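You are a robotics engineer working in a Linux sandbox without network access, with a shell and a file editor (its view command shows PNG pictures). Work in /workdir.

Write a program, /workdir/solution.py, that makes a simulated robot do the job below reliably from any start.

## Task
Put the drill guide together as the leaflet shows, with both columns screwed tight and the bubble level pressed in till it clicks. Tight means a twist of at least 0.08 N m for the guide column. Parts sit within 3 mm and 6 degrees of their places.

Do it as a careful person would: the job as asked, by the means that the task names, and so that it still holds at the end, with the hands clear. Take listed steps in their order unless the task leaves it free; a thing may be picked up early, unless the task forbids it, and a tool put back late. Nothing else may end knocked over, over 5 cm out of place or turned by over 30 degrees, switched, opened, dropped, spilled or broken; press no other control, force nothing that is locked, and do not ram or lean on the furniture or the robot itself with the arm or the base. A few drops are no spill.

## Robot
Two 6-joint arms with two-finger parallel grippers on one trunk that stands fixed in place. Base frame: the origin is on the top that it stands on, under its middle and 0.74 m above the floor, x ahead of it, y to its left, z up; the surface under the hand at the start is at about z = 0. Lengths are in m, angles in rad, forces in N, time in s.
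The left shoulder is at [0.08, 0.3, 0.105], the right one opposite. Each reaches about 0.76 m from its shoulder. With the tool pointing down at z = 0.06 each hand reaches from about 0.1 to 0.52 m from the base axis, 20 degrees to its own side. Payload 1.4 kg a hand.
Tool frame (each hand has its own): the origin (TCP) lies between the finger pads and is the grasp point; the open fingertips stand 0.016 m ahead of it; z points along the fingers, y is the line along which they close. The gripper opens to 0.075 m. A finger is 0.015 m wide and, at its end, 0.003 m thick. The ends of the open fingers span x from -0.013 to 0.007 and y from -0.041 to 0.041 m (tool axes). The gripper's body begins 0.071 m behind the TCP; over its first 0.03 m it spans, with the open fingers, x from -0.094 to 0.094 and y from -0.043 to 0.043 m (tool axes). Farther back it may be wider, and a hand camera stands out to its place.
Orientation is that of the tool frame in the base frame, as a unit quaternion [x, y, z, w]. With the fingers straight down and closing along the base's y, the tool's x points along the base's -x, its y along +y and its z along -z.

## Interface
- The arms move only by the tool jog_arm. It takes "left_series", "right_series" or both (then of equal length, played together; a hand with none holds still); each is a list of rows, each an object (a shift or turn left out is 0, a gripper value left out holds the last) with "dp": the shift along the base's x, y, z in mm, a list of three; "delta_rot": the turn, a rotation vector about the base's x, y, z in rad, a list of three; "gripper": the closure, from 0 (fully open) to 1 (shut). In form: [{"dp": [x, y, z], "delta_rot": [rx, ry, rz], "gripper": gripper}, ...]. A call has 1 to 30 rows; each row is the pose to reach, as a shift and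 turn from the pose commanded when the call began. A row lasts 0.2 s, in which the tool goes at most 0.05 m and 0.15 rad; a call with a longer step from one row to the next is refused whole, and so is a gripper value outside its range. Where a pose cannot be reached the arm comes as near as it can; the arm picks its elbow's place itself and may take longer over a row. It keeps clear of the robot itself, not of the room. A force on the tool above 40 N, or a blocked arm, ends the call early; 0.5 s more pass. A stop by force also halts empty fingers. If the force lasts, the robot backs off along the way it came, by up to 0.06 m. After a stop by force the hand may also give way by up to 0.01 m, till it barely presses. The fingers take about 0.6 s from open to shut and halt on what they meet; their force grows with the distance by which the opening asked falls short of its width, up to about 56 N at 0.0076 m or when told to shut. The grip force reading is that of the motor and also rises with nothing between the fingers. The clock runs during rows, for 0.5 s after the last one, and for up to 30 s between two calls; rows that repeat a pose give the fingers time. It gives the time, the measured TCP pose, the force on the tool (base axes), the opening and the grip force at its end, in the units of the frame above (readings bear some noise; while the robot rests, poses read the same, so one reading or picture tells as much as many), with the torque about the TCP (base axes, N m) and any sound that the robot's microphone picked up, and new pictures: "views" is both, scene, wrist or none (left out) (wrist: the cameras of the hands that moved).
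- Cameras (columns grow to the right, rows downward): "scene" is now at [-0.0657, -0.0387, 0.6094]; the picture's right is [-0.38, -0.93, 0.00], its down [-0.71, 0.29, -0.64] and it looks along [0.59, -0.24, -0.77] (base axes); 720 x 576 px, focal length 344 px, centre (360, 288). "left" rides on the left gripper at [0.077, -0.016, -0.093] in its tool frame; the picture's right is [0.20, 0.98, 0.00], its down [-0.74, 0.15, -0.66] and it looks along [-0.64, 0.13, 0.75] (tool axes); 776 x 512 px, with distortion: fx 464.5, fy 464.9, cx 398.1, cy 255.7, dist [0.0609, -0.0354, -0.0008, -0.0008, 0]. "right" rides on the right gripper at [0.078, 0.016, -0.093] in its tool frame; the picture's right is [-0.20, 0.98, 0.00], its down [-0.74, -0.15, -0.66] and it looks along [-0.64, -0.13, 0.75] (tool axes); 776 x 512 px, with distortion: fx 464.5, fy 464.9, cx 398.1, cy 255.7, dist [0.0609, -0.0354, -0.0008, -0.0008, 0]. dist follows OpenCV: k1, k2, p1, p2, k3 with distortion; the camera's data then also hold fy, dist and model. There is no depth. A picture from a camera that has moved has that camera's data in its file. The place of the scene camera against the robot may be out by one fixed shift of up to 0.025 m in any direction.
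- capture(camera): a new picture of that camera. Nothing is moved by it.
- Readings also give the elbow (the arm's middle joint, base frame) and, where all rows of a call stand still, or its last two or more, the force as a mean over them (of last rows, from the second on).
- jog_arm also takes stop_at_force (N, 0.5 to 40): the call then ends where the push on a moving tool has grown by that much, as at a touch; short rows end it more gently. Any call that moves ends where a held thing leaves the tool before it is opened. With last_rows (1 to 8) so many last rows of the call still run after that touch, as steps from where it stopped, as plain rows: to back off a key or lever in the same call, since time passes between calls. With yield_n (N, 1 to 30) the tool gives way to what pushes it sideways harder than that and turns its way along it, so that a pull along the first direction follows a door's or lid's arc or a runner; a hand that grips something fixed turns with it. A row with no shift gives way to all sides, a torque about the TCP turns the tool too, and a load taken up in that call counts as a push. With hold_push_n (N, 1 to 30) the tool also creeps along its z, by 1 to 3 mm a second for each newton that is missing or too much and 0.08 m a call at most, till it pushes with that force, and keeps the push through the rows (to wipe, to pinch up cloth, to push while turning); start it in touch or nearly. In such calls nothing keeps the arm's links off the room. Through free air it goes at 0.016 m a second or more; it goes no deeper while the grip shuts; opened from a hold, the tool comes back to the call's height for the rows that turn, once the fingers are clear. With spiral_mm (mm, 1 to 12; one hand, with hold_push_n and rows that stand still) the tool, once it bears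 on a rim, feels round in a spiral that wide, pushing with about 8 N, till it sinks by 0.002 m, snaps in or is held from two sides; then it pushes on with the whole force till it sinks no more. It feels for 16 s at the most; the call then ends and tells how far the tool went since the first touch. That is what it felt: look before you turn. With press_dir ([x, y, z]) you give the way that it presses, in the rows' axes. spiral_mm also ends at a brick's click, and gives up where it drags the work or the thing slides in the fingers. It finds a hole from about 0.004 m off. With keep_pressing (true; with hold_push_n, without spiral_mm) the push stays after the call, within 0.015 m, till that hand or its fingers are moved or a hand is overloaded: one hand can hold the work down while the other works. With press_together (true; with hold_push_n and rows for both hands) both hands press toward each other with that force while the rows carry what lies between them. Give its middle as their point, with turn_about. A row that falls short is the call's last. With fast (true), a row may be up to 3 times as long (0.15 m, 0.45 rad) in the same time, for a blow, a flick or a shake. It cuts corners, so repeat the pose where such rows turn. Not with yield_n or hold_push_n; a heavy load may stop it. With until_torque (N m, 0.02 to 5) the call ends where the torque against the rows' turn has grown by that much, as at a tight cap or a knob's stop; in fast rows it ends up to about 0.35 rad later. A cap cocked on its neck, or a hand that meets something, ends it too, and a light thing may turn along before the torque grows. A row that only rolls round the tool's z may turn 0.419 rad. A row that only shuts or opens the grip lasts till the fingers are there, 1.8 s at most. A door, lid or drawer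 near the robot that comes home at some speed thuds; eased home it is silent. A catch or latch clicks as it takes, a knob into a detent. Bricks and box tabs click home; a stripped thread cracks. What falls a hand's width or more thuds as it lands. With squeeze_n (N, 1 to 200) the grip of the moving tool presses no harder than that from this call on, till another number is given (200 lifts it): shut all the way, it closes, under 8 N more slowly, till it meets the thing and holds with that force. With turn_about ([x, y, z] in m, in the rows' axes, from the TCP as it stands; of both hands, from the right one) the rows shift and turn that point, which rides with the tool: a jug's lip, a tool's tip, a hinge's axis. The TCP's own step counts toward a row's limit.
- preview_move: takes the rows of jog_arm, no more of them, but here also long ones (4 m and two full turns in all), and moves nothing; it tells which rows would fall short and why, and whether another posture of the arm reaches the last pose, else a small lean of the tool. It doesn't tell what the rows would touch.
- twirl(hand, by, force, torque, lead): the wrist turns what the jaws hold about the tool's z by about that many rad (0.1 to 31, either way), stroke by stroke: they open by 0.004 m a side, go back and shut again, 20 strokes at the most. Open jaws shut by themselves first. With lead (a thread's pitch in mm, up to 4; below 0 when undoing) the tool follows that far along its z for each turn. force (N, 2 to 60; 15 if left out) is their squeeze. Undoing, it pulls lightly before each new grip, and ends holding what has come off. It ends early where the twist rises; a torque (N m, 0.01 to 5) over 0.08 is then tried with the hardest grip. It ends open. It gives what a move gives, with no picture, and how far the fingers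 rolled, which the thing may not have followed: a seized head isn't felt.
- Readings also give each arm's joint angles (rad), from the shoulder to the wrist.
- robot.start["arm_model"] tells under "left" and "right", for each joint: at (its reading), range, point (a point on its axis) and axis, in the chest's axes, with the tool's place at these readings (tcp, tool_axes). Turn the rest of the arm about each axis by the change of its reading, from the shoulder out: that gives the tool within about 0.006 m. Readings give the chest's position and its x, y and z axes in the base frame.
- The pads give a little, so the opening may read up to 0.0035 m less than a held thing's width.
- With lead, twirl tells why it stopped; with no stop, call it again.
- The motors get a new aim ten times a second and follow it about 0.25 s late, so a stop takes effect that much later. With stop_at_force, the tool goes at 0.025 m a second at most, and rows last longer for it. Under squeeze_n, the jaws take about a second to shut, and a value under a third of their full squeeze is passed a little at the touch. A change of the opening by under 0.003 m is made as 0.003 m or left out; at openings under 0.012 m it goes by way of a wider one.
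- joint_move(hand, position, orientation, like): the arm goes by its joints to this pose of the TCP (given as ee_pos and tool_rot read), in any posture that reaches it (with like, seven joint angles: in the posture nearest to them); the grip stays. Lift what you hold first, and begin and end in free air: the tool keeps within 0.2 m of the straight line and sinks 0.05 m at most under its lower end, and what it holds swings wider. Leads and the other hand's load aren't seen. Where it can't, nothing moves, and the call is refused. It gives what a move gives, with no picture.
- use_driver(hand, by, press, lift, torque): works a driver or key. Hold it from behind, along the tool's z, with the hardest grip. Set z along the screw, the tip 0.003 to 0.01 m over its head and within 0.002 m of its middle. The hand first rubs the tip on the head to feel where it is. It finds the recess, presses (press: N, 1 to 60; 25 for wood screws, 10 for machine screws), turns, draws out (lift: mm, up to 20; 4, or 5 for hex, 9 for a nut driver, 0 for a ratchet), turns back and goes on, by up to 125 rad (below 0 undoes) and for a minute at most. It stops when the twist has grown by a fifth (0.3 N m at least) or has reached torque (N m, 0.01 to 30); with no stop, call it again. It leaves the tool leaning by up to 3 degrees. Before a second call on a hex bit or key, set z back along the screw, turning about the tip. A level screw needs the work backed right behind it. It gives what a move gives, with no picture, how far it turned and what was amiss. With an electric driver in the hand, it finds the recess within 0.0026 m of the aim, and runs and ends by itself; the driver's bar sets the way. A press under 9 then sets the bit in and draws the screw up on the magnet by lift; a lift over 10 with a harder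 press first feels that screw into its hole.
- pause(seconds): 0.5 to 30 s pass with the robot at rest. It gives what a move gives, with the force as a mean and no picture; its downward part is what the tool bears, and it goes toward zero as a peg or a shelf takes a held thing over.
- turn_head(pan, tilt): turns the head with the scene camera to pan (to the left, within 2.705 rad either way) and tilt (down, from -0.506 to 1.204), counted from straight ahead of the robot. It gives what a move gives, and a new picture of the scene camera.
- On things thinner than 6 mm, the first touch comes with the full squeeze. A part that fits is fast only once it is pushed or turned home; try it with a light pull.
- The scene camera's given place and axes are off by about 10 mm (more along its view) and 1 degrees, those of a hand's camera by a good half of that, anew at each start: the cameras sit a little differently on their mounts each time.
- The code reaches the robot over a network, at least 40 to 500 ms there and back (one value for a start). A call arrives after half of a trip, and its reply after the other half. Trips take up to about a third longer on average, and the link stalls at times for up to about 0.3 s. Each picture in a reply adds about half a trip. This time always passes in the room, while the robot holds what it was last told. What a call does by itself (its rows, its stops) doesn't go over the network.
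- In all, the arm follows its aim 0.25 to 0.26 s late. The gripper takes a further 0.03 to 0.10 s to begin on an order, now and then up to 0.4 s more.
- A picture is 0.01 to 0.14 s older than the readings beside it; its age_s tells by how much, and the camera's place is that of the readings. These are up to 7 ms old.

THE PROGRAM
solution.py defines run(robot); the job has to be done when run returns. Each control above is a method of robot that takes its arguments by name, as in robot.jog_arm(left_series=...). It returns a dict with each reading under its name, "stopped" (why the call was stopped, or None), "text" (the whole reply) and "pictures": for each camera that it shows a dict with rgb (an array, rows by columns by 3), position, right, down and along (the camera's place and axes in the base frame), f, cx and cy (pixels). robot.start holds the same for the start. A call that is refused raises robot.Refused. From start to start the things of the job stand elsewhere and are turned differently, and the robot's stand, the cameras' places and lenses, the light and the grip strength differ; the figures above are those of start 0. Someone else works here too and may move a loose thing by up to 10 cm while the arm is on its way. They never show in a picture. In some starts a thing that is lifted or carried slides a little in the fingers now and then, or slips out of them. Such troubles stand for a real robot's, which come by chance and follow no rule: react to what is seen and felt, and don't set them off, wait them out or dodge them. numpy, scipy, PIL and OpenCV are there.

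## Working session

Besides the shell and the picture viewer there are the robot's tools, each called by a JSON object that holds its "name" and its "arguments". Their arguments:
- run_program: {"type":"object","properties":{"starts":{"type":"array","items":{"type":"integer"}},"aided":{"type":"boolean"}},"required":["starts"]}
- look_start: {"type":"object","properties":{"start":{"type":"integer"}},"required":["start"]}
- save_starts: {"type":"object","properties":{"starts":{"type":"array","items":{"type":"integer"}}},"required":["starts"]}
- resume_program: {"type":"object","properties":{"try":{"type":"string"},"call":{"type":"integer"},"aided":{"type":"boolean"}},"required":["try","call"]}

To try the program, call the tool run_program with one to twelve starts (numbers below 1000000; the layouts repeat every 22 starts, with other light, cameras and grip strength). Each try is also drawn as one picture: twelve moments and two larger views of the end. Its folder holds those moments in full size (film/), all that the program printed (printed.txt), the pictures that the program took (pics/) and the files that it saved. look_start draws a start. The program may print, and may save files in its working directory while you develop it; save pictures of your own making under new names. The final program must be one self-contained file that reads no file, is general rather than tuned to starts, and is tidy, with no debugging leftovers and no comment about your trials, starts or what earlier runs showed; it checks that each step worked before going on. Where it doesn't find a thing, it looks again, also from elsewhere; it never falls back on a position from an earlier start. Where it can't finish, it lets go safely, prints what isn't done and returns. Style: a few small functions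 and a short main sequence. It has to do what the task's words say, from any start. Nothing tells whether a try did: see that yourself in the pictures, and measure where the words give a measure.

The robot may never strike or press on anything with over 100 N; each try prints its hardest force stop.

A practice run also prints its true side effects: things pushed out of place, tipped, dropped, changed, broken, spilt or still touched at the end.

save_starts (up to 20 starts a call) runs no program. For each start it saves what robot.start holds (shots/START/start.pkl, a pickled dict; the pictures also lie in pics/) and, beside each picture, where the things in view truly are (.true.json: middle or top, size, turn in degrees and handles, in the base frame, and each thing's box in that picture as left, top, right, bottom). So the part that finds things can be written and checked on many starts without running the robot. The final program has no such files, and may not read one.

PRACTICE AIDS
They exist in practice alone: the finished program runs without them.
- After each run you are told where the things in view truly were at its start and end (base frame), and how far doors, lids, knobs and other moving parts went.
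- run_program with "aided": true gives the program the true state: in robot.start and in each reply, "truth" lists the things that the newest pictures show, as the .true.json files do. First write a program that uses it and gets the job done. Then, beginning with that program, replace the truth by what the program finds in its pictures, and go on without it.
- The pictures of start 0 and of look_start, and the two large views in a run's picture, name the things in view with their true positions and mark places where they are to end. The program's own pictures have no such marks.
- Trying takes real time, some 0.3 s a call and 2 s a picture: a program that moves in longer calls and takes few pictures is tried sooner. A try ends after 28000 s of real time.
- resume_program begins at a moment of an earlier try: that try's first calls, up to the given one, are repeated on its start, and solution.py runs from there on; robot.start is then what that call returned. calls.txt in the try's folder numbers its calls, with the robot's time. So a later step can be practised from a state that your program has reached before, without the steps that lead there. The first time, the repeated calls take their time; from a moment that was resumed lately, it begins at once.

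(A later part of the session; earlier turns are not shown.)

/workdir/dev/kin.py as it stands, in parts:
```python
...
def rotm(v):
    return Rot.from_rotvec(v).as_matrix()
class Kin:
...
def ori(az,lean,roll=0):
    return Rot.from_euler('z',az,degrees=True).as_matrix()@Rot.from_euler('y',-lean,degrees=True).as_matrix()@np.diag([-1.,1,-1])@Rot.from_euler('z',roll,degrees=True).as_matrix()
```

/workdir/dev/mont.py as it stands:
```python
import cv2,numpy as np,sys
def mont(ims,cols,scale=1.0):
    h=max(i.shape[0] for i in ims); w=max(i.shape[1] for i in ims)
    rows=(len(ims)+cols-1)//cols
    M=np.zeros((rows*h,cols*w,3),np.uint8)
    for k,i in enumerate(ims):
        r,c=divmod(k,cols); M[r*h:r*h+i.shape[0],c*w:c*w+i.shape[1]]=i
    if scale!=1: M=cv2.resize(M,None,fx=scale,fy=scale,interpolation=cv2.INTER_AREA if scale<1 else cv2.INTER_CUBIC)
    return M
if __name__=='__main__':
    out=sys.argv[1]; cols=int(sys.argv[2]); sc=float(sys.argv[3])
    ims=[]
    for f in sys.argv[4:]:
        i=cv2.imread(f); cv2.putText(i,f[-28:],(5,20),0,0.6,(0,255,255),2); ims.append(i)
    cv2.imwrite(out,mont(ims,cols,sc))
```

{"name": "run_program", "arguments": {"starts": [17], "aided": true}}

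```text
start 17: the program ran to its end; ended at 104 s after 93 calls; force stops 0; side effects: none; picture: runs/004_start17/film.png
truly, at the start (base frame, m): drill guide base middle [0.4, -0.105, 0.033], turned 0.0 degrees; guide bushing middle [0.185, -0.197, 0.026], turned 0.0 degrees; fence pin middle [0.237, -0.197, 0.033], turned 0.0 degrees; fence pin middle [0.283, -0.197, 0.033], turned 0.0 degrees; return spring middle [0.212, -0.133, 0.047], turned 0.0 degrees; return spring middle [0.277, -0.133, 0.047], turned 0.0 degrees; guide carriage middle [0.58, -0.147, 0.024], turned 0.0 degrees; drill spindle middle [0.6, -0.066, 0.079], turned 0.0 degrees; bubble level middle [0.54, -0.203, 0.02], turned 0.0 degrees; guide column middle [0.175, -0.07, 0.087], turned 0.0 degrees; guide column middle [0.25, -0.07, 0.087], turned 0.0 degrees; drill guide leaflet middle [0.479, 0.143, 0.133], turned -7.0 degrees; drill guide parts board middle [0.4, -0.135, 0.013], turned 0.0 degrees; bit stand middle [0.6, -0.067, 0.043], turned 0.0 degrees
truly, at the end (base frame, m): drill guide base middle [0.4, -0.105, 0.033], turned 0.0 degrees; guide bushing middle [0.185, -0.197, 0.026], turned 0.0 degrees; fence pin middle [0.237, -0.197, 0.033], turned 0.0 degrees; fence pin middle [0.283, -0.197, 0.033], turned 0.0 degrees; return spring middle [0.212, -0.133, 0.047], turned 0.0 degrees; return spring middle [0.277, -0.133, 0.047], turned 0.0 degrees; guide carriage middle [0.58, -0.147, 0.024], turned 0.0 degrees; bubble level middle [0.54, -0.203, 0.02], turned 0.0 degrees; guide column middle [0.175, -0.07, 0.087], turned 0.0 degrees; guide column middle [0.25, -0.07, 0.087], turned 0.0 degrees; drill guide leaflet middle [0.479, 0.143, 0.133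], turned -7.0 degrees; drill guide parts board middle [0.4, -0.135, 0.013], turned 0.0 degrees; bit stand middle [0.6, -0.067, 0.043], turned 0.0 degrees
] w 0.075 gf 0.1 q [ 0.763 -0.192  1.979  1.351  1.566 -0.803]
           t=78.6 cmd [ 250. -130.  130.] err [-0.4 -0.8  0.2] [0.32 0.16 0.  ] F [-0.3 -2.3 -1.7] M [0.06 0.05 0.02] w 0.075 gf 0.1 q [ 0.841  0.047  1.756  1.337  1.566 -0.73 ]
           t=80.8 cmd [ 250. -220.  100.] err [-0.1 -1.  -0.6] [-0.29 -0.09 -0.43] F [0.8 0.2 1. ] M [-0.02 -0.01  0.  ] w 0.075 gf 0.0 q [ 0.326 -0.311  2.169  1.164  1.246 -1.218]
           t=82.9 cmd [ 260. -230.   70.] err [-0.3 -0.7  0.2] [-0.2  -0.17 -0.04] F [-0.2 -0.2  1.3] M [-0.02  0.03 -0.01] w 0.075 gf 0.0 q [ 0.122 -0.215  2.236  1.147  1.051 -1.63 ]
           t=85.2 cmd [ 260. -200.  150.] err [ 0.   0.2 -0.9] [ 0.15 -0.11  0.32] F [-1.7  0.2 -0.5] M [0.02 0.   0.02] w 0.075 gf 0.2 q [ 0.52  -0.18   1.873  1.36   1.417 -1.049]
           t=87.4 cmd [ 260. -140.  200.] err [-0.7  0.  -0.1] [-0.21  0.17  0.01] F [1.2 0.5 1.8] M [0.   0.05 0.03] w 0.075 gf 0.1 q [ 0.644 -0.148  1.653  1.344  1.384 -0.552]
           t=89.5 cmd [250. -70. 220.] err [-0.8  0.7 -0.2] [0.1  0.09 0.18] F [-2.3 -1.4 -2.2] M [0.06 0.04 0.02] w 0.075 gf 0.1 q [ 0.864  0.017  1.419  1.375  1.449 -0.34 ]
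           t=91.4 cmd [210. -50. 210.] err [-0.3  0.  -0.1] [ 0.34 -0.07  0.11] F [-1.8 -1.2 -1.3] M [ 0.03 -0.02  0.  ] w 0.075 gf 0.1 q [ 1.03   0.049  1.421  1.41   1.52  -0.187]
           t=93.6 cmd [ 260. -140.  220.] err [ 0.3 -1.1 -0.1] [-0.22 -0.11 -0.05] F [1.4 0.3 0.6] M [-0.02 -0.01 -0.06] w 0.075 gf 0.2 q [ 0.604 -0.188  1.616  1.353  1.328 -0.572]
           t=96.3 cmd [ 300. -120.  300.] err [ 0.  -0.1 -0.9] [-0.02  0.44  0.31] F [ 0.2  0.6 -1.9] M [-0.03  0.    0.02] w 0.075 gf 0.0 q [ 0.616 -0.257  1.478  1.141  1.508 -0.059]
           t=98.5 cmd [ 350. -100.  300.] err [-0.1 -0.8 -0.2] [-0.1   0.08  0.08] F [1.3 1.7 0.7] M [-0.02  0.   -0.02] w 0.075 gf 0.1 q [ 0.538 -0.454  1.932  0.449  1.419 -0.056]
           t=100.8 cmd [400. -60. 250.] err [-0.3 -0.5  0.6] [-0.08 -0.07 -0.09] F [-2.9 -1.  -2.2] M [-0.01  0.02 -0.01] w 0.075 gf 0.0 q [ 0.38  -0.141  1.888  0.286  0.876 -0.311]
           t=103.6 cmd [250. -50. 360.] err [ 0.9 -0.1  0.1] [-0.09 -0.26  0.39] F [ 0.   0.3 -1.1] M [-0.01  0.03  0.04] w 0.075 gf 0.0 q [ 0.812 -0.476  1.679  0.726  1.344 -0.089]
UNREACHABLE [ 0.25 -0.05  0.36] 1.0 [ 0.4   0.04  1.21  1.61  0.18 -1.28]
           t=103.6 cmd [250. -50. 360.] err [ 0.9 -0.1  0.1] [-0.09 -0.26  0.39] F [ 0.   0.3 -1.1] M [-0.01  0.03  0.04] w 0.075 gf 0.0 q [ 0.812 -0.476  1.679  0.726  1.344 -0.089]
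```

```bash
cd /workdir; cat > dev/vl.py <<'E'
import pickle,sys,cv2,numpy as np
from mont import mont
L=pickle.load(open(sys.argv[1],'rb')); cols=int(sys.argv[2]); sc=float(sys.argv[3])
idx=eval('np.r_['+sys.argv[4]+']')
ims=[]
for i in idx:
    im=L[i]['pic']['rgb'][:,:,::-1].copy()
    if L[i]['cam']!='scene': im=im[::-1,::-1].copy()
    cv2.putText(im,f"{i} {L[i]['tag']}",(5,25),0,0.8,(0,255,255),2); ims.append(im)
cv2.imwrite('/workdir/dev/m1.png',mont(ims,cols,sc))
E
python3 dev/vl.py runs/004_start17/log.pkl 3 0.8 8:20; grep -c . runs/004_start17/printed.txt; grep '>>' runs/004_start17/printed.txt | head
```

```text
50
```

View /workdir/dev/m1.png

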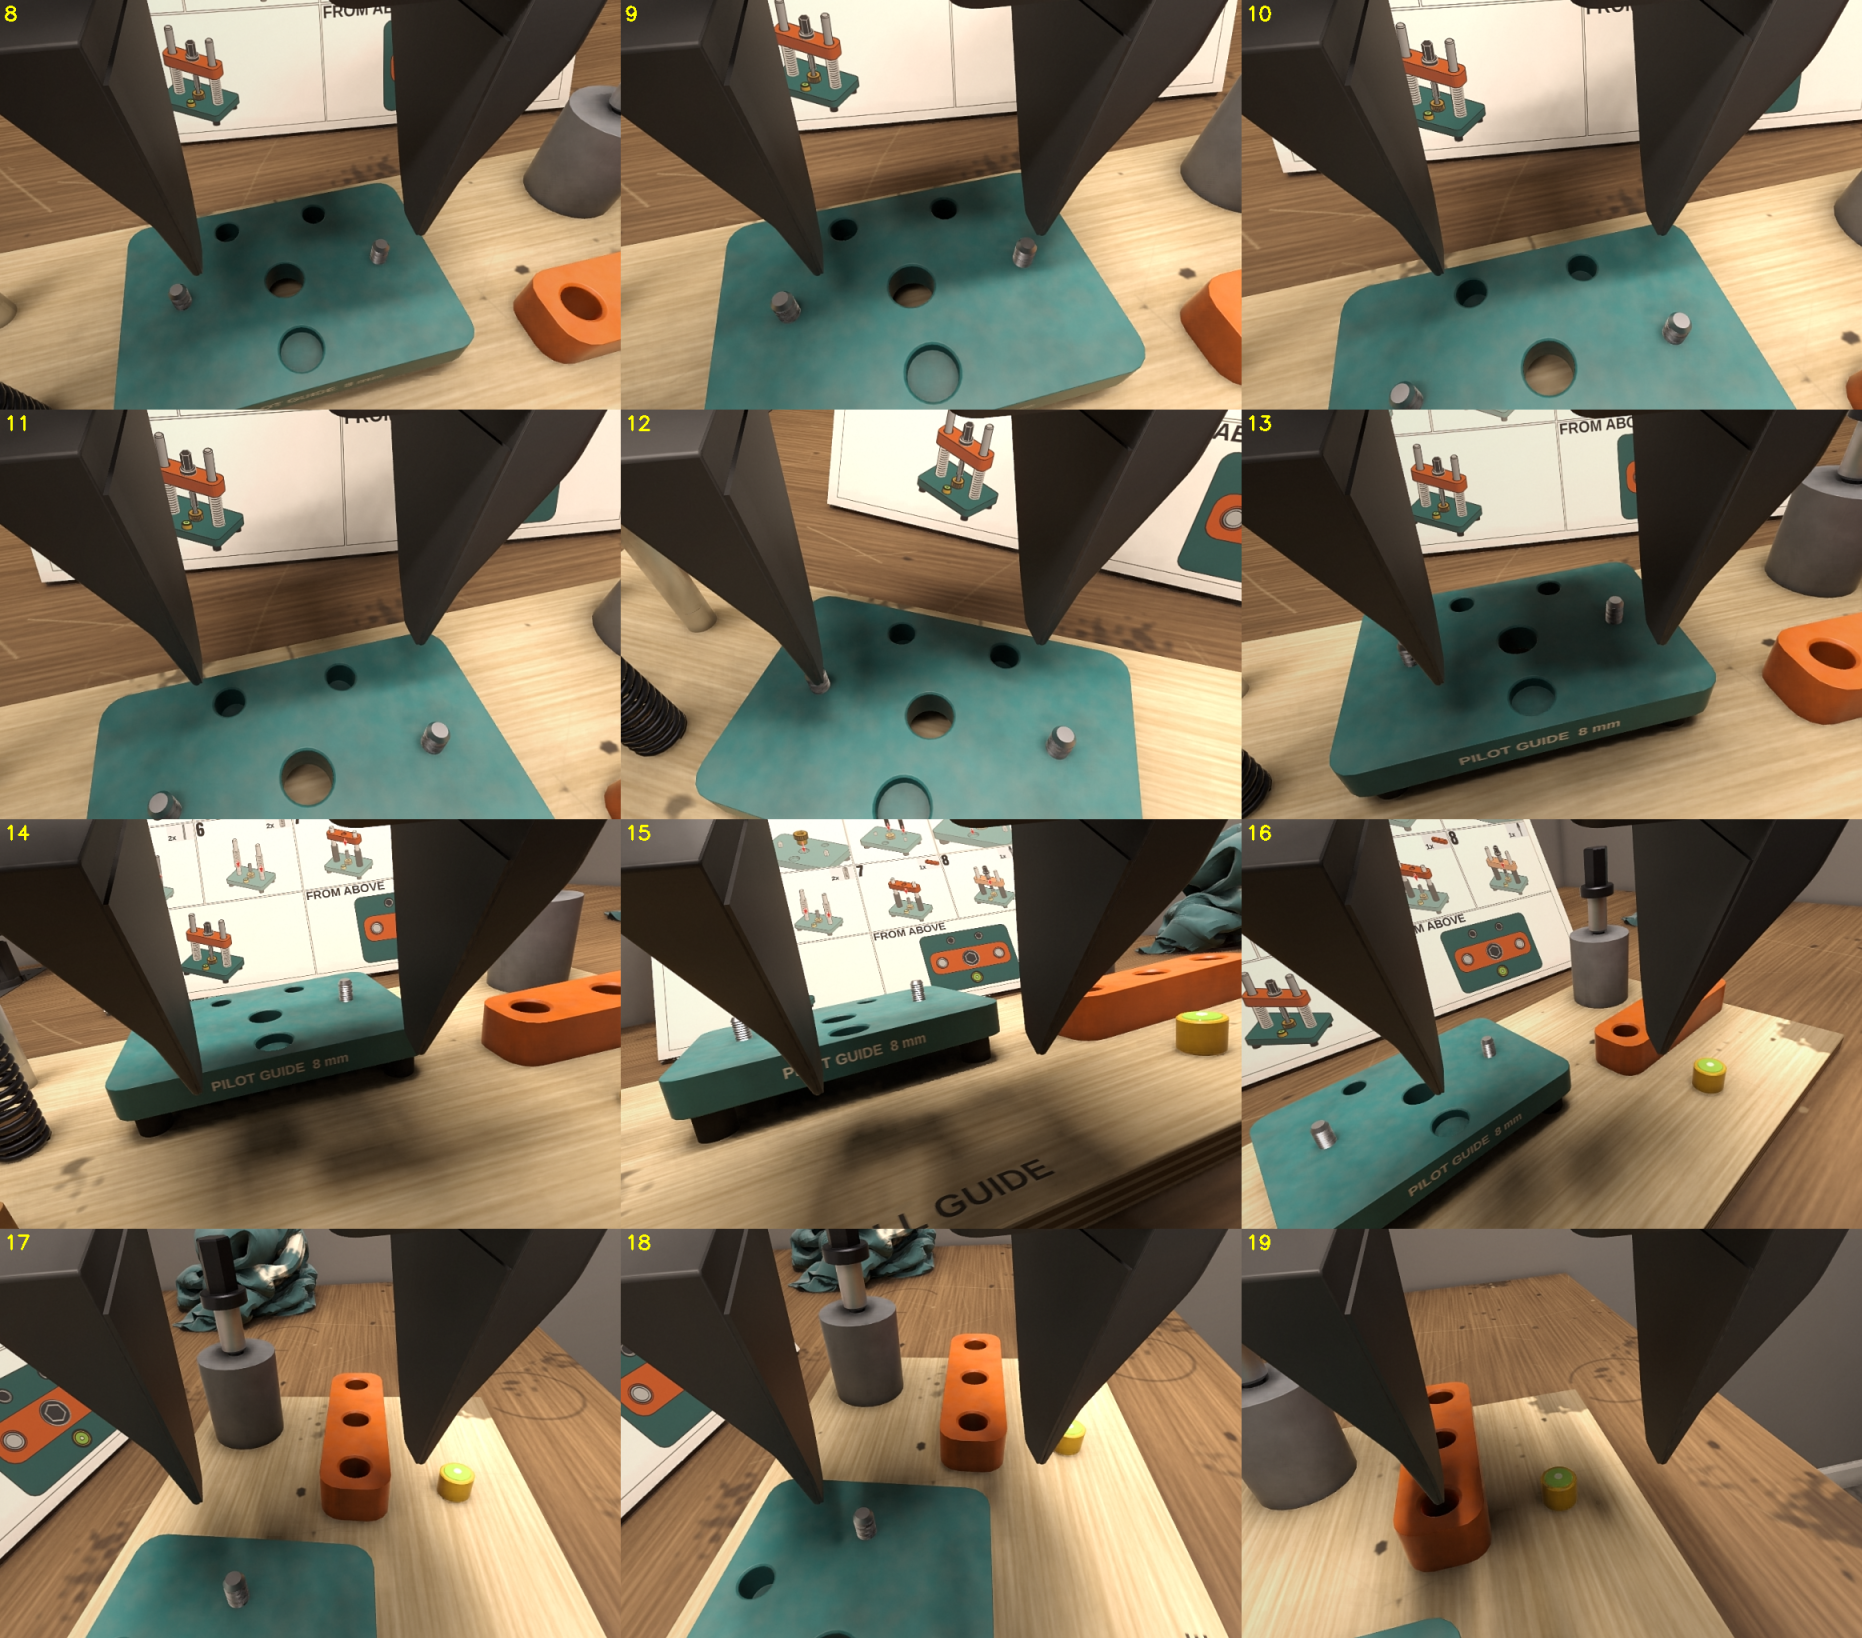

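```bash
cd /workdir; python3 dev/vl.py runs/004_start17/log.pkl 3 0.8 20,23,25,26,30,32,33,36,38,39,44,45
```

```text
(no output)
```

View /workdir/dev/m1.png

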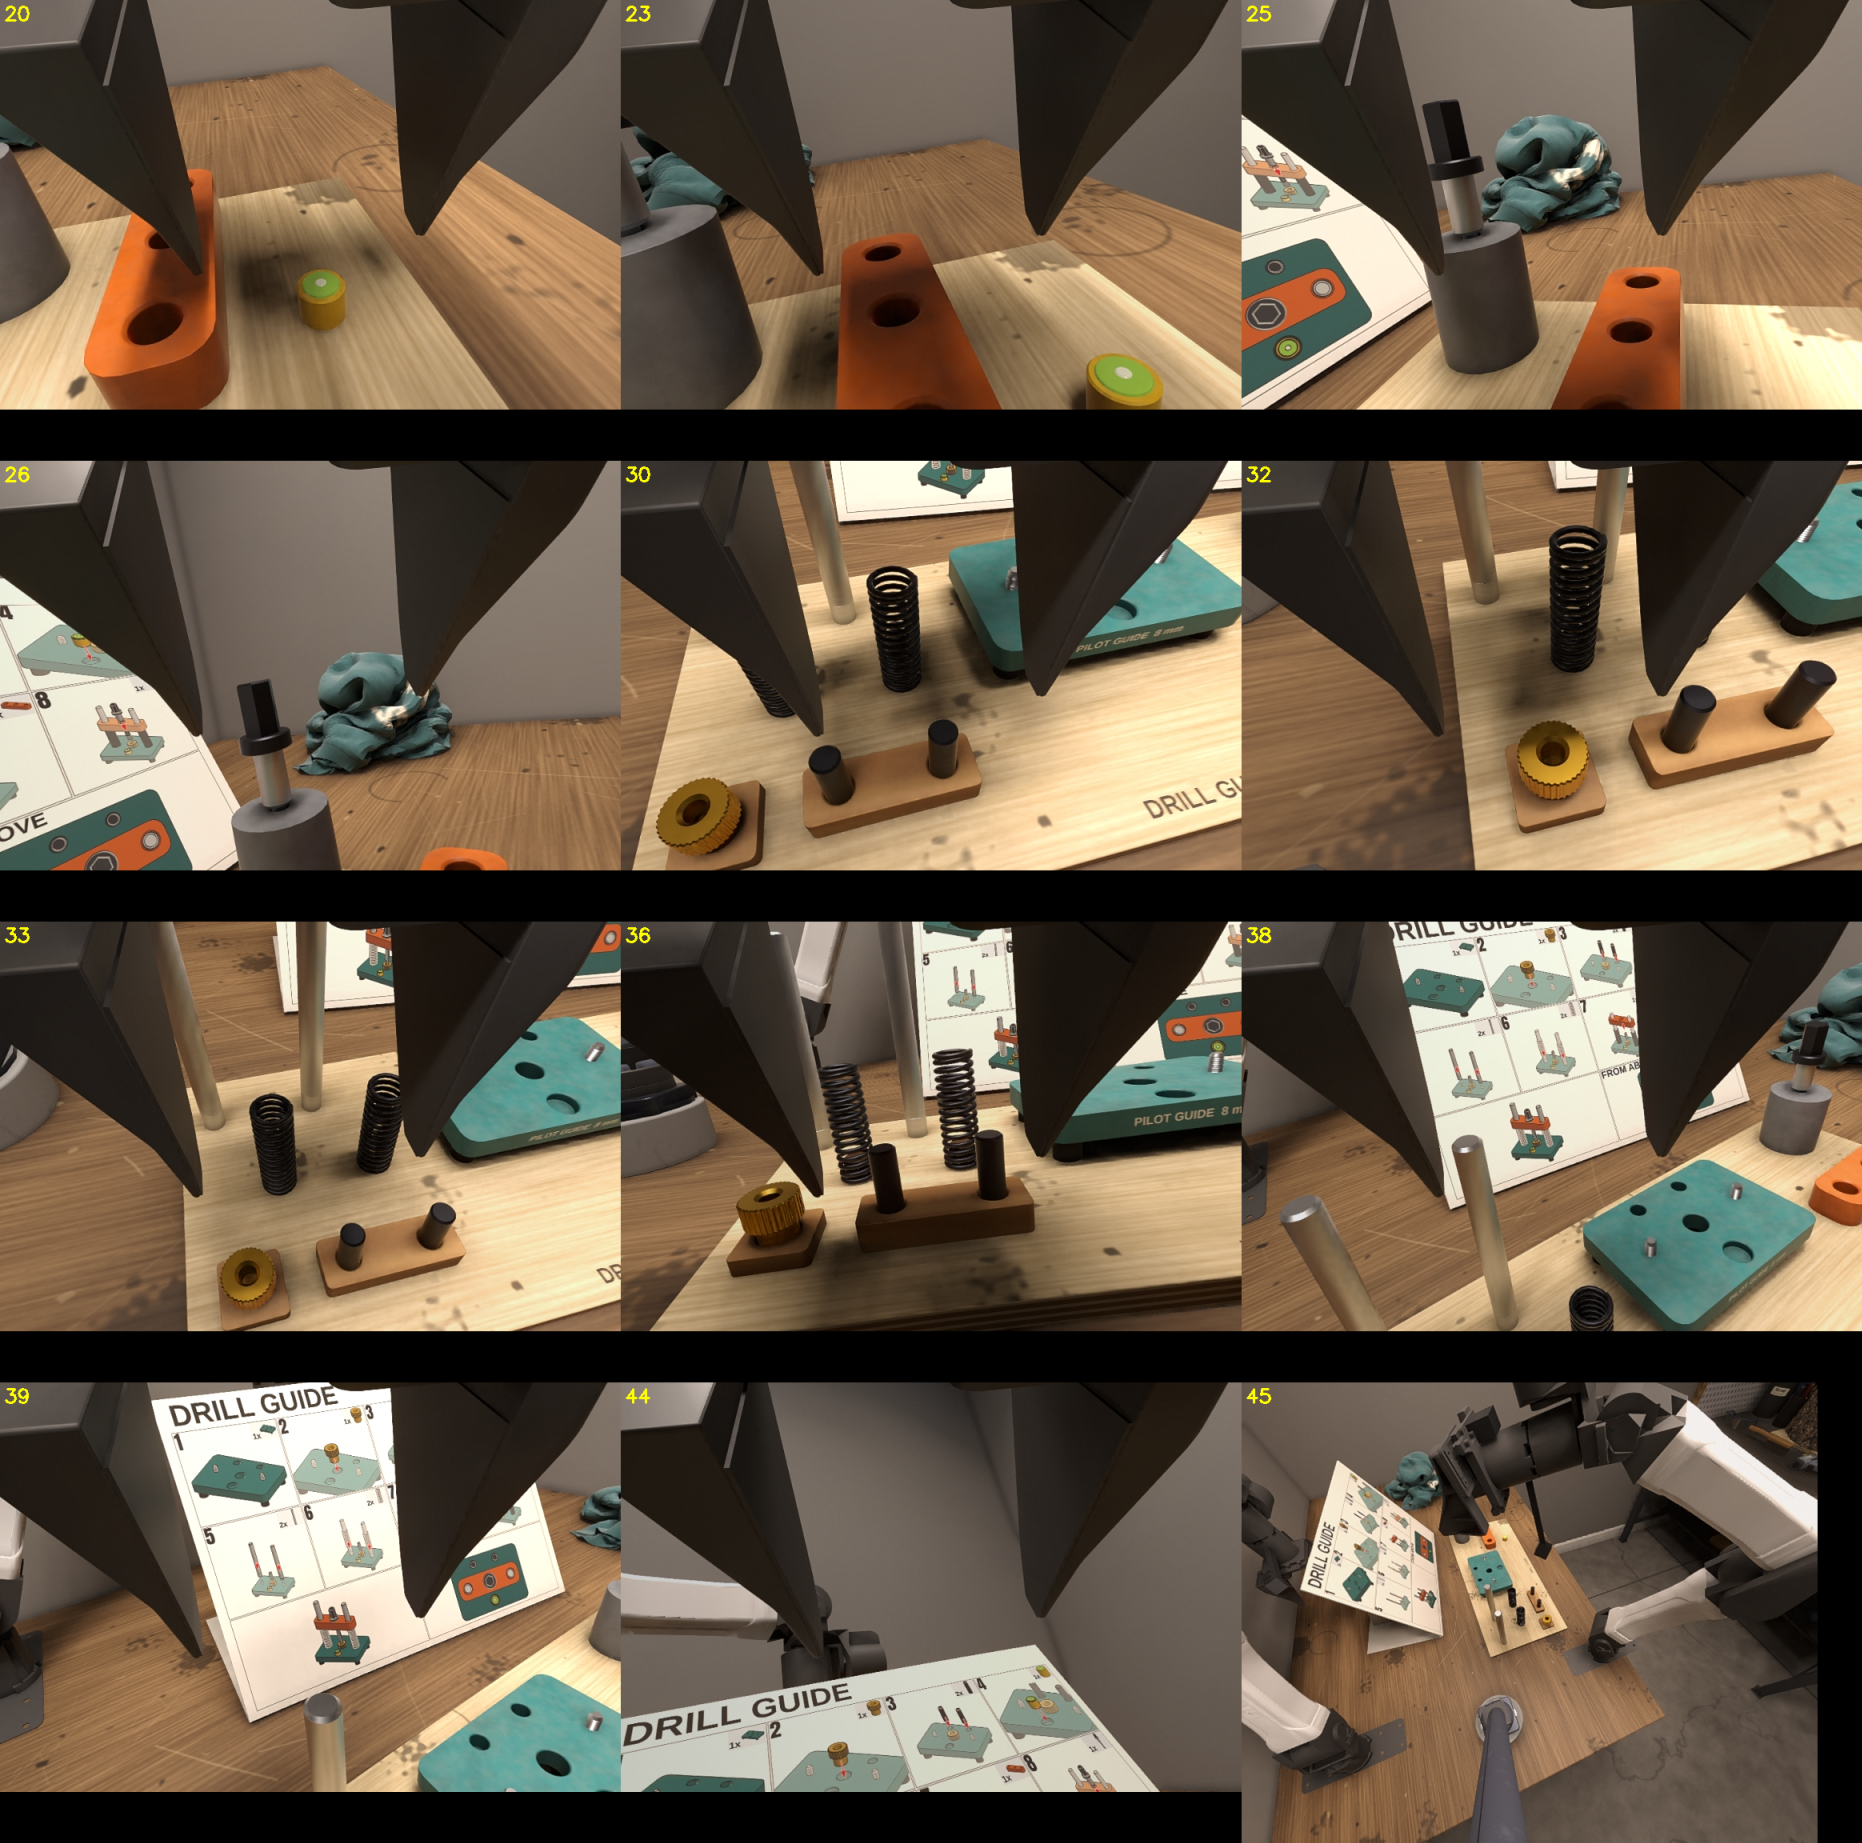

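```bash
cd /workdir; cat > dev/crop.py <<'E'
import pickle,sys,cv2,numpy as np
from mont import mont
# crop.py log cols size zoom i,x,y ...   (x,y in the turned picture)
L=pickle.load(open(sys.argv[1],'rb')); cols=int(sys.argv[2]); h=int(sys.argv[3])//2; z=float(sys.argv[4]); ims=[]
for a in sys.argv[5:]:
    i,x,y=map(int,a.split(','))
    im=L[i]['pic']['rgb'][:,:,::-1]
    if L[i]['cam']!='scene': im=im[::-1,::-1]
    im=np.pad(im,((h,h),(h,h),(0,0)))[y:y+2*h,x:x+2*h]
    im=(255*(im/255.)**0.7).astype(np.uint8)
    im=cv2.resize(im,None,fx=z,fy=z,interpolation=cv2.INTER_CUBIC); cv2.putText(im,a,(5,20),0,0.6,(0,255,255),2); ims.append(im)
cv2.imwrite('/workdir/dev/m1.png',mont(ims,cols))
E
python3 dev/crop.py runs/004_start17/log.pkl 4 110 4 11,385,460 11,287,365 9,390,465 10,545,410 15,370,215 20,195,400 32,420,110 32,390,375 36,185,360 32,565,320 36,370,250 38,75,365
```

```text
(no output)
```

View /workdir/dev/m1.png

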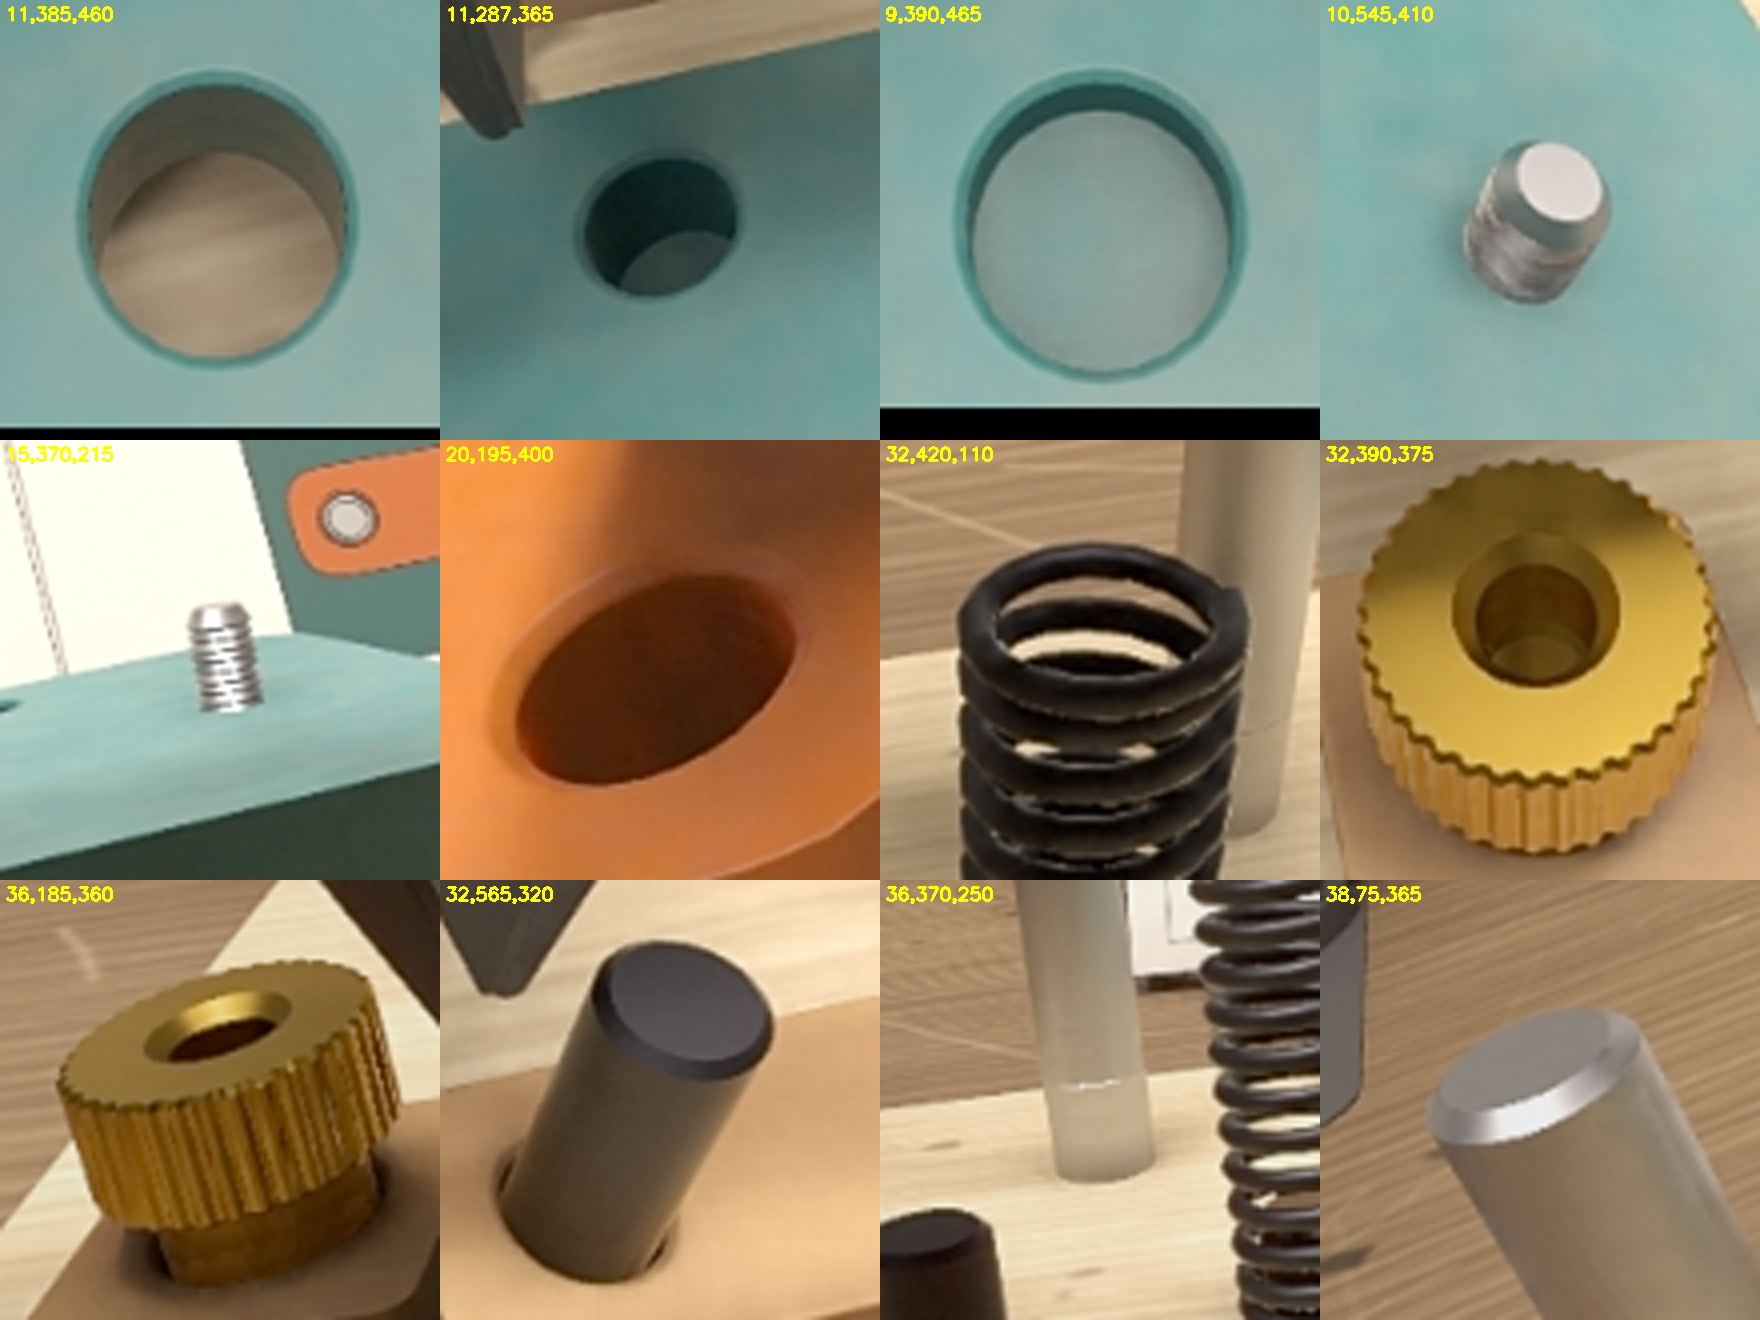

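```bash
cd /workdir; python3 - <<'E'
import sys; sys.path.insert(0,'dev')
from kin import *
import cv2
from mont import mont
ims=[]
for s in range(12):
    d=pickle.load(open(f'shots/{s}/start.pkl','rb')); p=d['pictures']['right']
    R=Rot.from_quat(d['right_tool_rot']).as_matrix(); t=np.array(d['right_ee_pos'])
    Rc=np.array([p['right'],p['down'],p['along']]).T
    if s<4: print(s,np.round(R.T@(p['position']-t),4),np.round(R.T@Rc,3).T.ravel(),p['f'],p['cx'],p['cy'],p['dist'])
    ims.append(p['rgb'][::-1,::-1,::-1])
L=pickle.load(open('runs/004_start17/log.pkl','rb'))
for i in range(6): ims.append(L[i]['pic']['rgb'][::-1,::-1,::-1]); print(L[i]['w'])
ims=[(255*(im/255.)**0.6).astype(np.uint8) for im in ims]
cv2.imwrite('dev/m1.png',mont(ims[:6]+ims[12:],3,0.7))
E
```

```text
0 [ 0.077   0.0162 -0.0938] [-0.202  0.979 -0.    -0.739 -0.153 -0.657 -0.643 -0.133  0.754] 464.5 398.1 255.7 [ 0.0609 -0.0354 -0.0008 -0.0008  0.    ]
1 [ 0.0771  0.0161 -0.0942] [-0.203  0.979 -0.003 -0.739 -0.156 -0.655 -0.642 -0.131  0.756] 464.5 398.1 255.7 [ 0.0609 -0.0354 -0.0008 -0.0008  0.    ]
2 [ 0.0772  0.0159 -0.094 ] [-0.203  0.979 -0.    -0.739 -0.153 -0.656 -0.642 -0.133  0.755] 464.5 398.1 255.7 [ 0.0609 -0.0354 -0.0008 -0.0008  0.    ]
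3 [ 0.0772  0.0159 -0.0941] [-0.201  0.98   0.001 -0.738 -0.151 -0.658 -0.644 -0.133  0.753] 464.5 398.1 255.7 [ 0.0609 -0.0354 -0.0008 -0.0008  0.    ]
0.075
0.06
0.045
0.03
0.015
0.0
```

View /workdir/dev/m1.png

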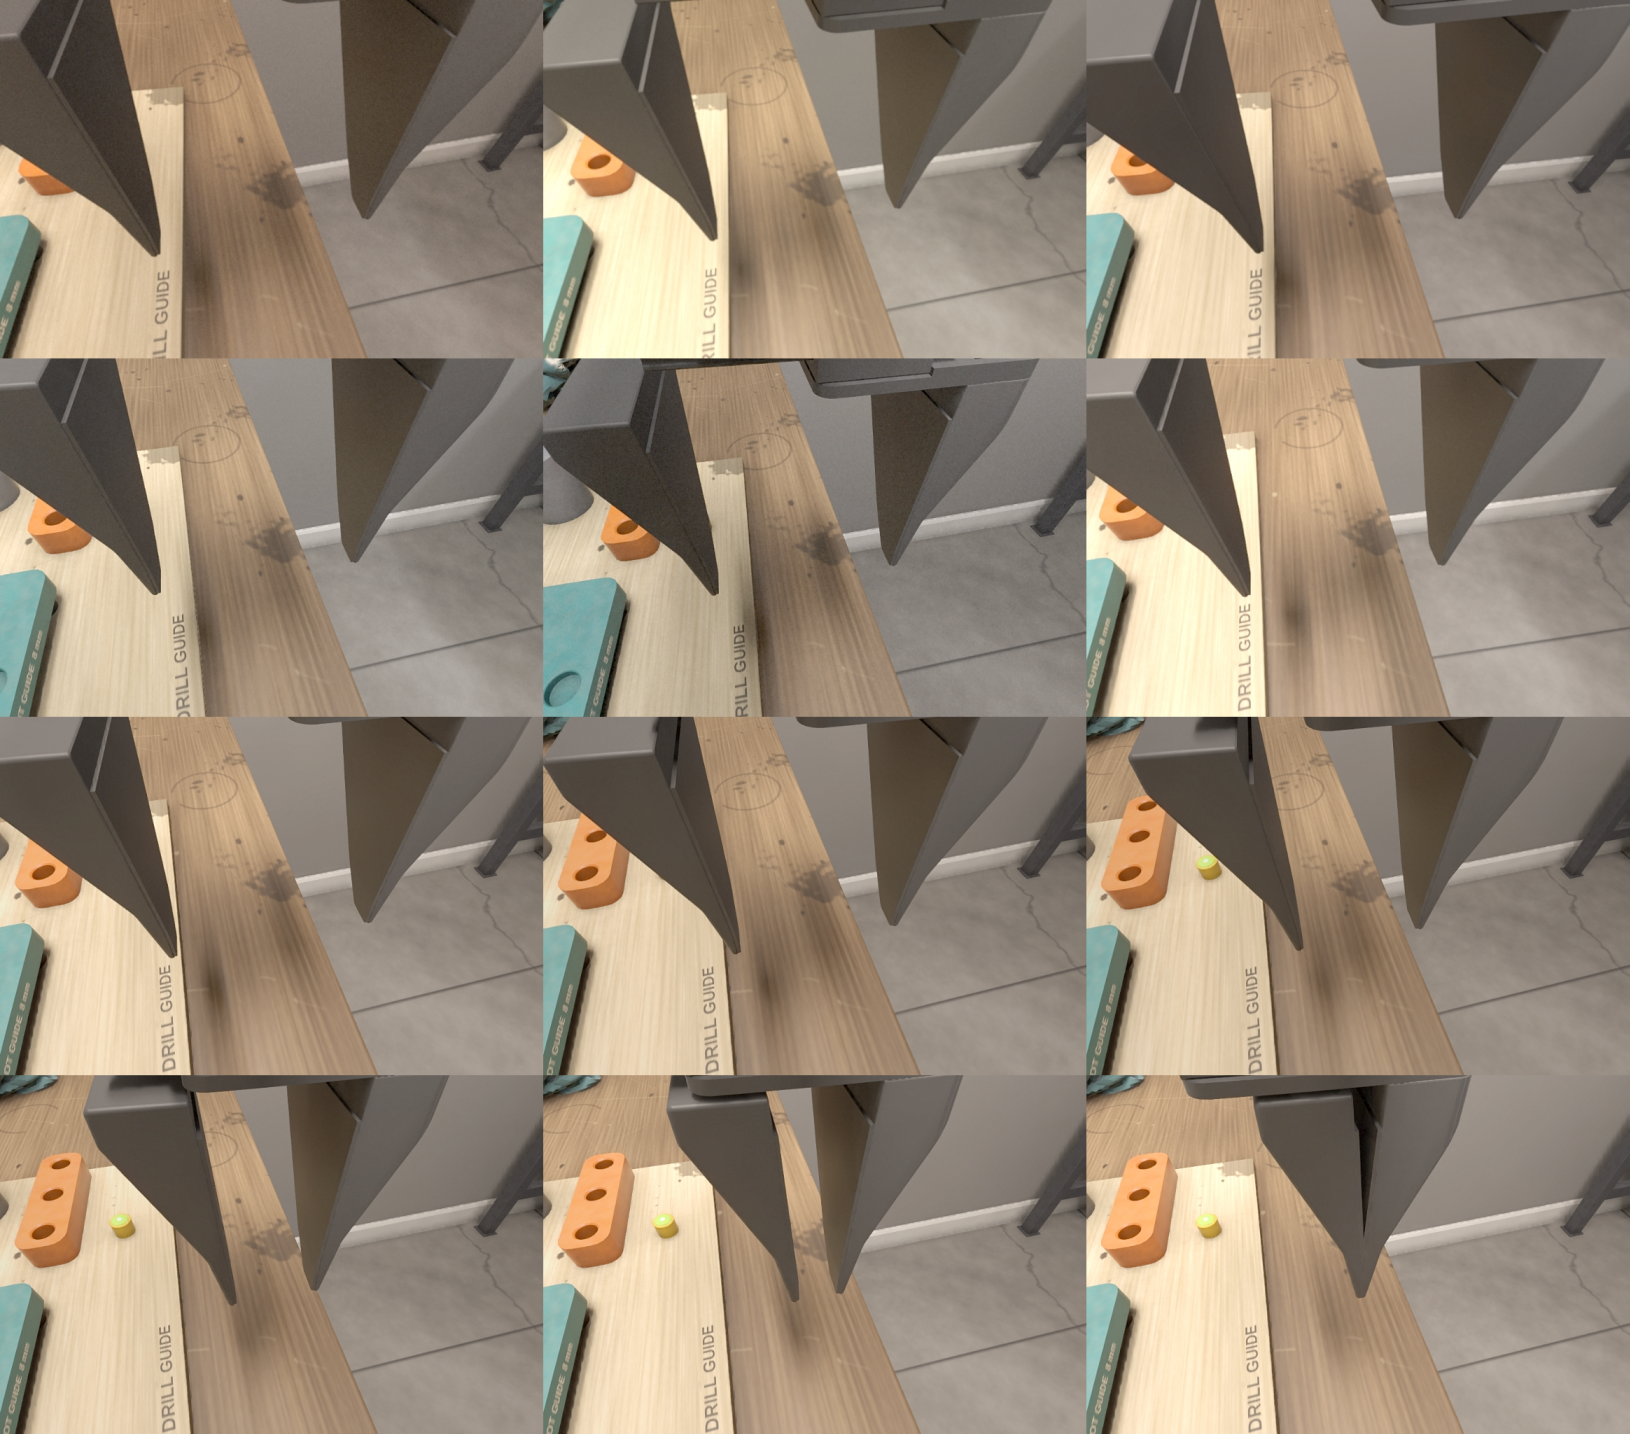

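```bash
cd /workdir
cat > dev/fit.py <<'E'
import numpy as np, cv2, pickle
from kin import *
def pose(R=np.eye(3),t=(0,0,0)):
    T=np.eye(4); T[:3,:3]=R; T[:3,3]=t; return T
def twist(v): return pose(cv2.Rodrigues(np.asarray(v[:3],float))[0],v[3:])
def untwist(T): return np.r_[Rot.from_matrix(T[:3,:3]).as_rotvec(),T[:3,3]]
def inv(T): return pose(T[:3,:3].T,-T[:3,:3].T@T[:3,3])
def app(T,P): return P@T[:3,:3].T+T[:3,3]
def flat(x,y,z,yaw=0): return pose(rotm([0,0,yaw]),(x,y,z))
class Pic:
    def __init__(s,p):
        s.K=np.array([[p['f'],0,p['cx']],[0,p['fy'],p['cy']],[0,0,1]])
        s.rgb=cv2.undistort(p['rgb'],s.K,np.array(p['dist']))
        s.ok=cv2.erode((cv2.undistort(np.full(s.rgb.shape[:2],255,np.uint8),s.K,np.array(p['dist']))==255).astype(np.uint8),np.ones((7,7)),borderValue=0)
        s.T=pose(Rot.from_matrix(np.array([p['right'],p['down'],p['along']]).T).as_matrix(),p['position'])
        s.f=cv2.GaussianBlur(s.rgb.astype(np.float32),(0,0),0.7)
    def proj(s,P):
        z=np.maximum(P[...,2:],1e-3); return P[...,:2]/z*[s.K[0,0],s.K[1,1]]+s.K[:2,2]
def samp(img,uv):
    return cv2.remap(img,uv[...,0].astype(np.float32),uv[...,1].astype(np.float32),cv2.INTER_LINEAR,borderMode=cv2.BORDER_REPLICATE)
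def edges(pic,uv,n,reach,w=None):
    t=np.arange(-reach-2,reach+2.01,0.5); d=n[:,::-1]*[1,-1]
    pr=sum(samp(pic.f,uv[:,None]+n[:,None]*t[None,:,None]+k*d[:,None]) for k in(-1,0,1))/3
    g=(pr[:,2:]-pr[:,:-2]); t=t[1:-1]
    mean=cv2.blur(pr.mean(2),(9,1))[:,1:-1]
    sc=np.linalg.norm(g,axis=2) if w is None else np.maximum(np.einsum('ijk,ik->ij',g,w),0)
    pk=(sc[:,1:-1]>=sc[:,:-2])&(sc[:,1:-1]>sc[:,2:])
    val=sc[:,1:-1]*pk*np.exp(-0.5*(t[1:-1]/reach)**2)
    k=val.argmax(1)+1; i=np.arange(len(k)); a,b,c=sc[i,k-1],sc[i,k],sc[i,k+1]
    off=t[k]+0.25*(a-c)/np.minimum(a-2*b+c,-1e-6)
    return off,b*pk[i,k-1]/(mean[i,k]+15)
def circle(x,y,z,r,n=32,a0=0,a1=2*np.pi):
    a=a0+(np.arange(n)+.5)/n*(a1-a0); c,s=np.cos(a),np.sin(a); o=np.zeros(n)
    return np.c_[x+r*c,y+r*s,z+o],np.c_[-s,c,o],np.c_[c,s,o]
def line(a,b,N,n=10):
    a=np.array(a,float);b=np.array(b,float); k=(np.arange(n)[:,None]+.5)/n
    return a+(b-a)*k,np.tile((b-a)/np.linalg.norm(b-a),(n,1)),np.tile(np.array(N,float),(n,1))
def join(cs): return tuple(np.vstack(x) for x in zip(*cs))
def rrect(x,y,z,hx,hy,r,nx=24,ny=16,nc=5):
    cs=[line((x-hx+r,y+s*hy,z),(x+hx-r,y+s*hy,z),(0,s,0),nx) for s in(1,-1)]+[line((x+s*hx,y-hy+r,z),(x+s*hx,y+hy-r,z),(s,0,0),ny) for s in(1,-1)]
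    if nc:
        for k,(sx,sy) in enumerate([(1,1),(-1,1),(-1,-1),(1,-1)]): cs.append(circle(x+sx*(hx-r),y+sy*(hy-r),z,r,nc,k*np.pi/2,(k+1)*np.pi/2))
    return join(cs)
def sides(x,y,z0,z1,r,eye,n=8):
    v=eye[:2]-[x,y]; a=np.arctan2(v[1],v[0]); b=np.arccos(r/np.linalg.norm(v)); cs=[]
    for s in(1,-1):
        c,sn=np.cos(a+s*b),np.sin(a+s*b); cs.append(line((x+r*c,y+r*sn,z0),(x+r*c,y+r*sn,z1),(c,sn,0),n))
    return join(cs)
def normals(pic,Tcw,P,D,N):
    uv=pic.proj(app(Tcw,P)); d=pic.proj(app(Tcw,P+1e-4*D))-uv; n=d[:,::-1]*[1,-1]; n/=np.linalg.norm(n,axis=1)[:,None]+1e-12
    n*=np.sign(((pic.proj(app(Tcw,P+1e-4*N))-uv)*n).sum(1)+1e-12)[:,None]
    return uv,n
def draw(pic,sets,z=1,turn=True):
    im=(255*(pic.rgb[:,:,::-1]/255.)**0.7).astype(np.uint8); im=cv2.resize(im,None,fx=z,fy=z,interpolation=cv2.INTER_CUBIC)
    for uv,col in sets:
        for u in uv:
            if np.abs(u).max()<3000: cv2.circle(im,tuple(np.int32(np.round(((u+.5)*z-.5)*16))),16,col,-1,cv2.LINE_AA,4)
    return im[::-1,::-1].copy() if turn else im
E
python3 - <<'E'
import sys; sys.path.insert(0,'dev')
from fit import *
from mont import mont
L=pickle.load(open('runs/004_start17/log.pkl','rb'))
ims=[]
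for i in [8,11,17,33]:
    p=Pic(L[i]['pic']); T=inv(p.T)@flat(.4,-.135,0)
    c=join([rrect(0,.03,.042,.075,.05,.01),circle(0,.03,.042,.009),circle(0,-.002,.042,.0095),circle(.023,.067,.042,.0062),circle(-.023,.067,.042,.0062),circle(.048,.03,.054,.003),circle(-.048,.03,.054,.003),rrect(0,0,.012,.25,.11,0,100,50,0),
      rrect(.18,-.012,.036,.066,.019,.012),circle(-.215,-.062,.039,.0125),circle(-.163,-.062,.054,.006),circle(-.117,-.062,.054,.006),circle(-.188,.002,.082,.0115),circle(-.123,.002,.082,.0115),circle(.2,.068,.074,.026)])
    ims.append(draw(p,[(p.proj(app(T,c[0])),(0,0,255))]))
cv2.imwrite('dev/m1.png',mont(ims,2))
E
```

```text
(no output)
```

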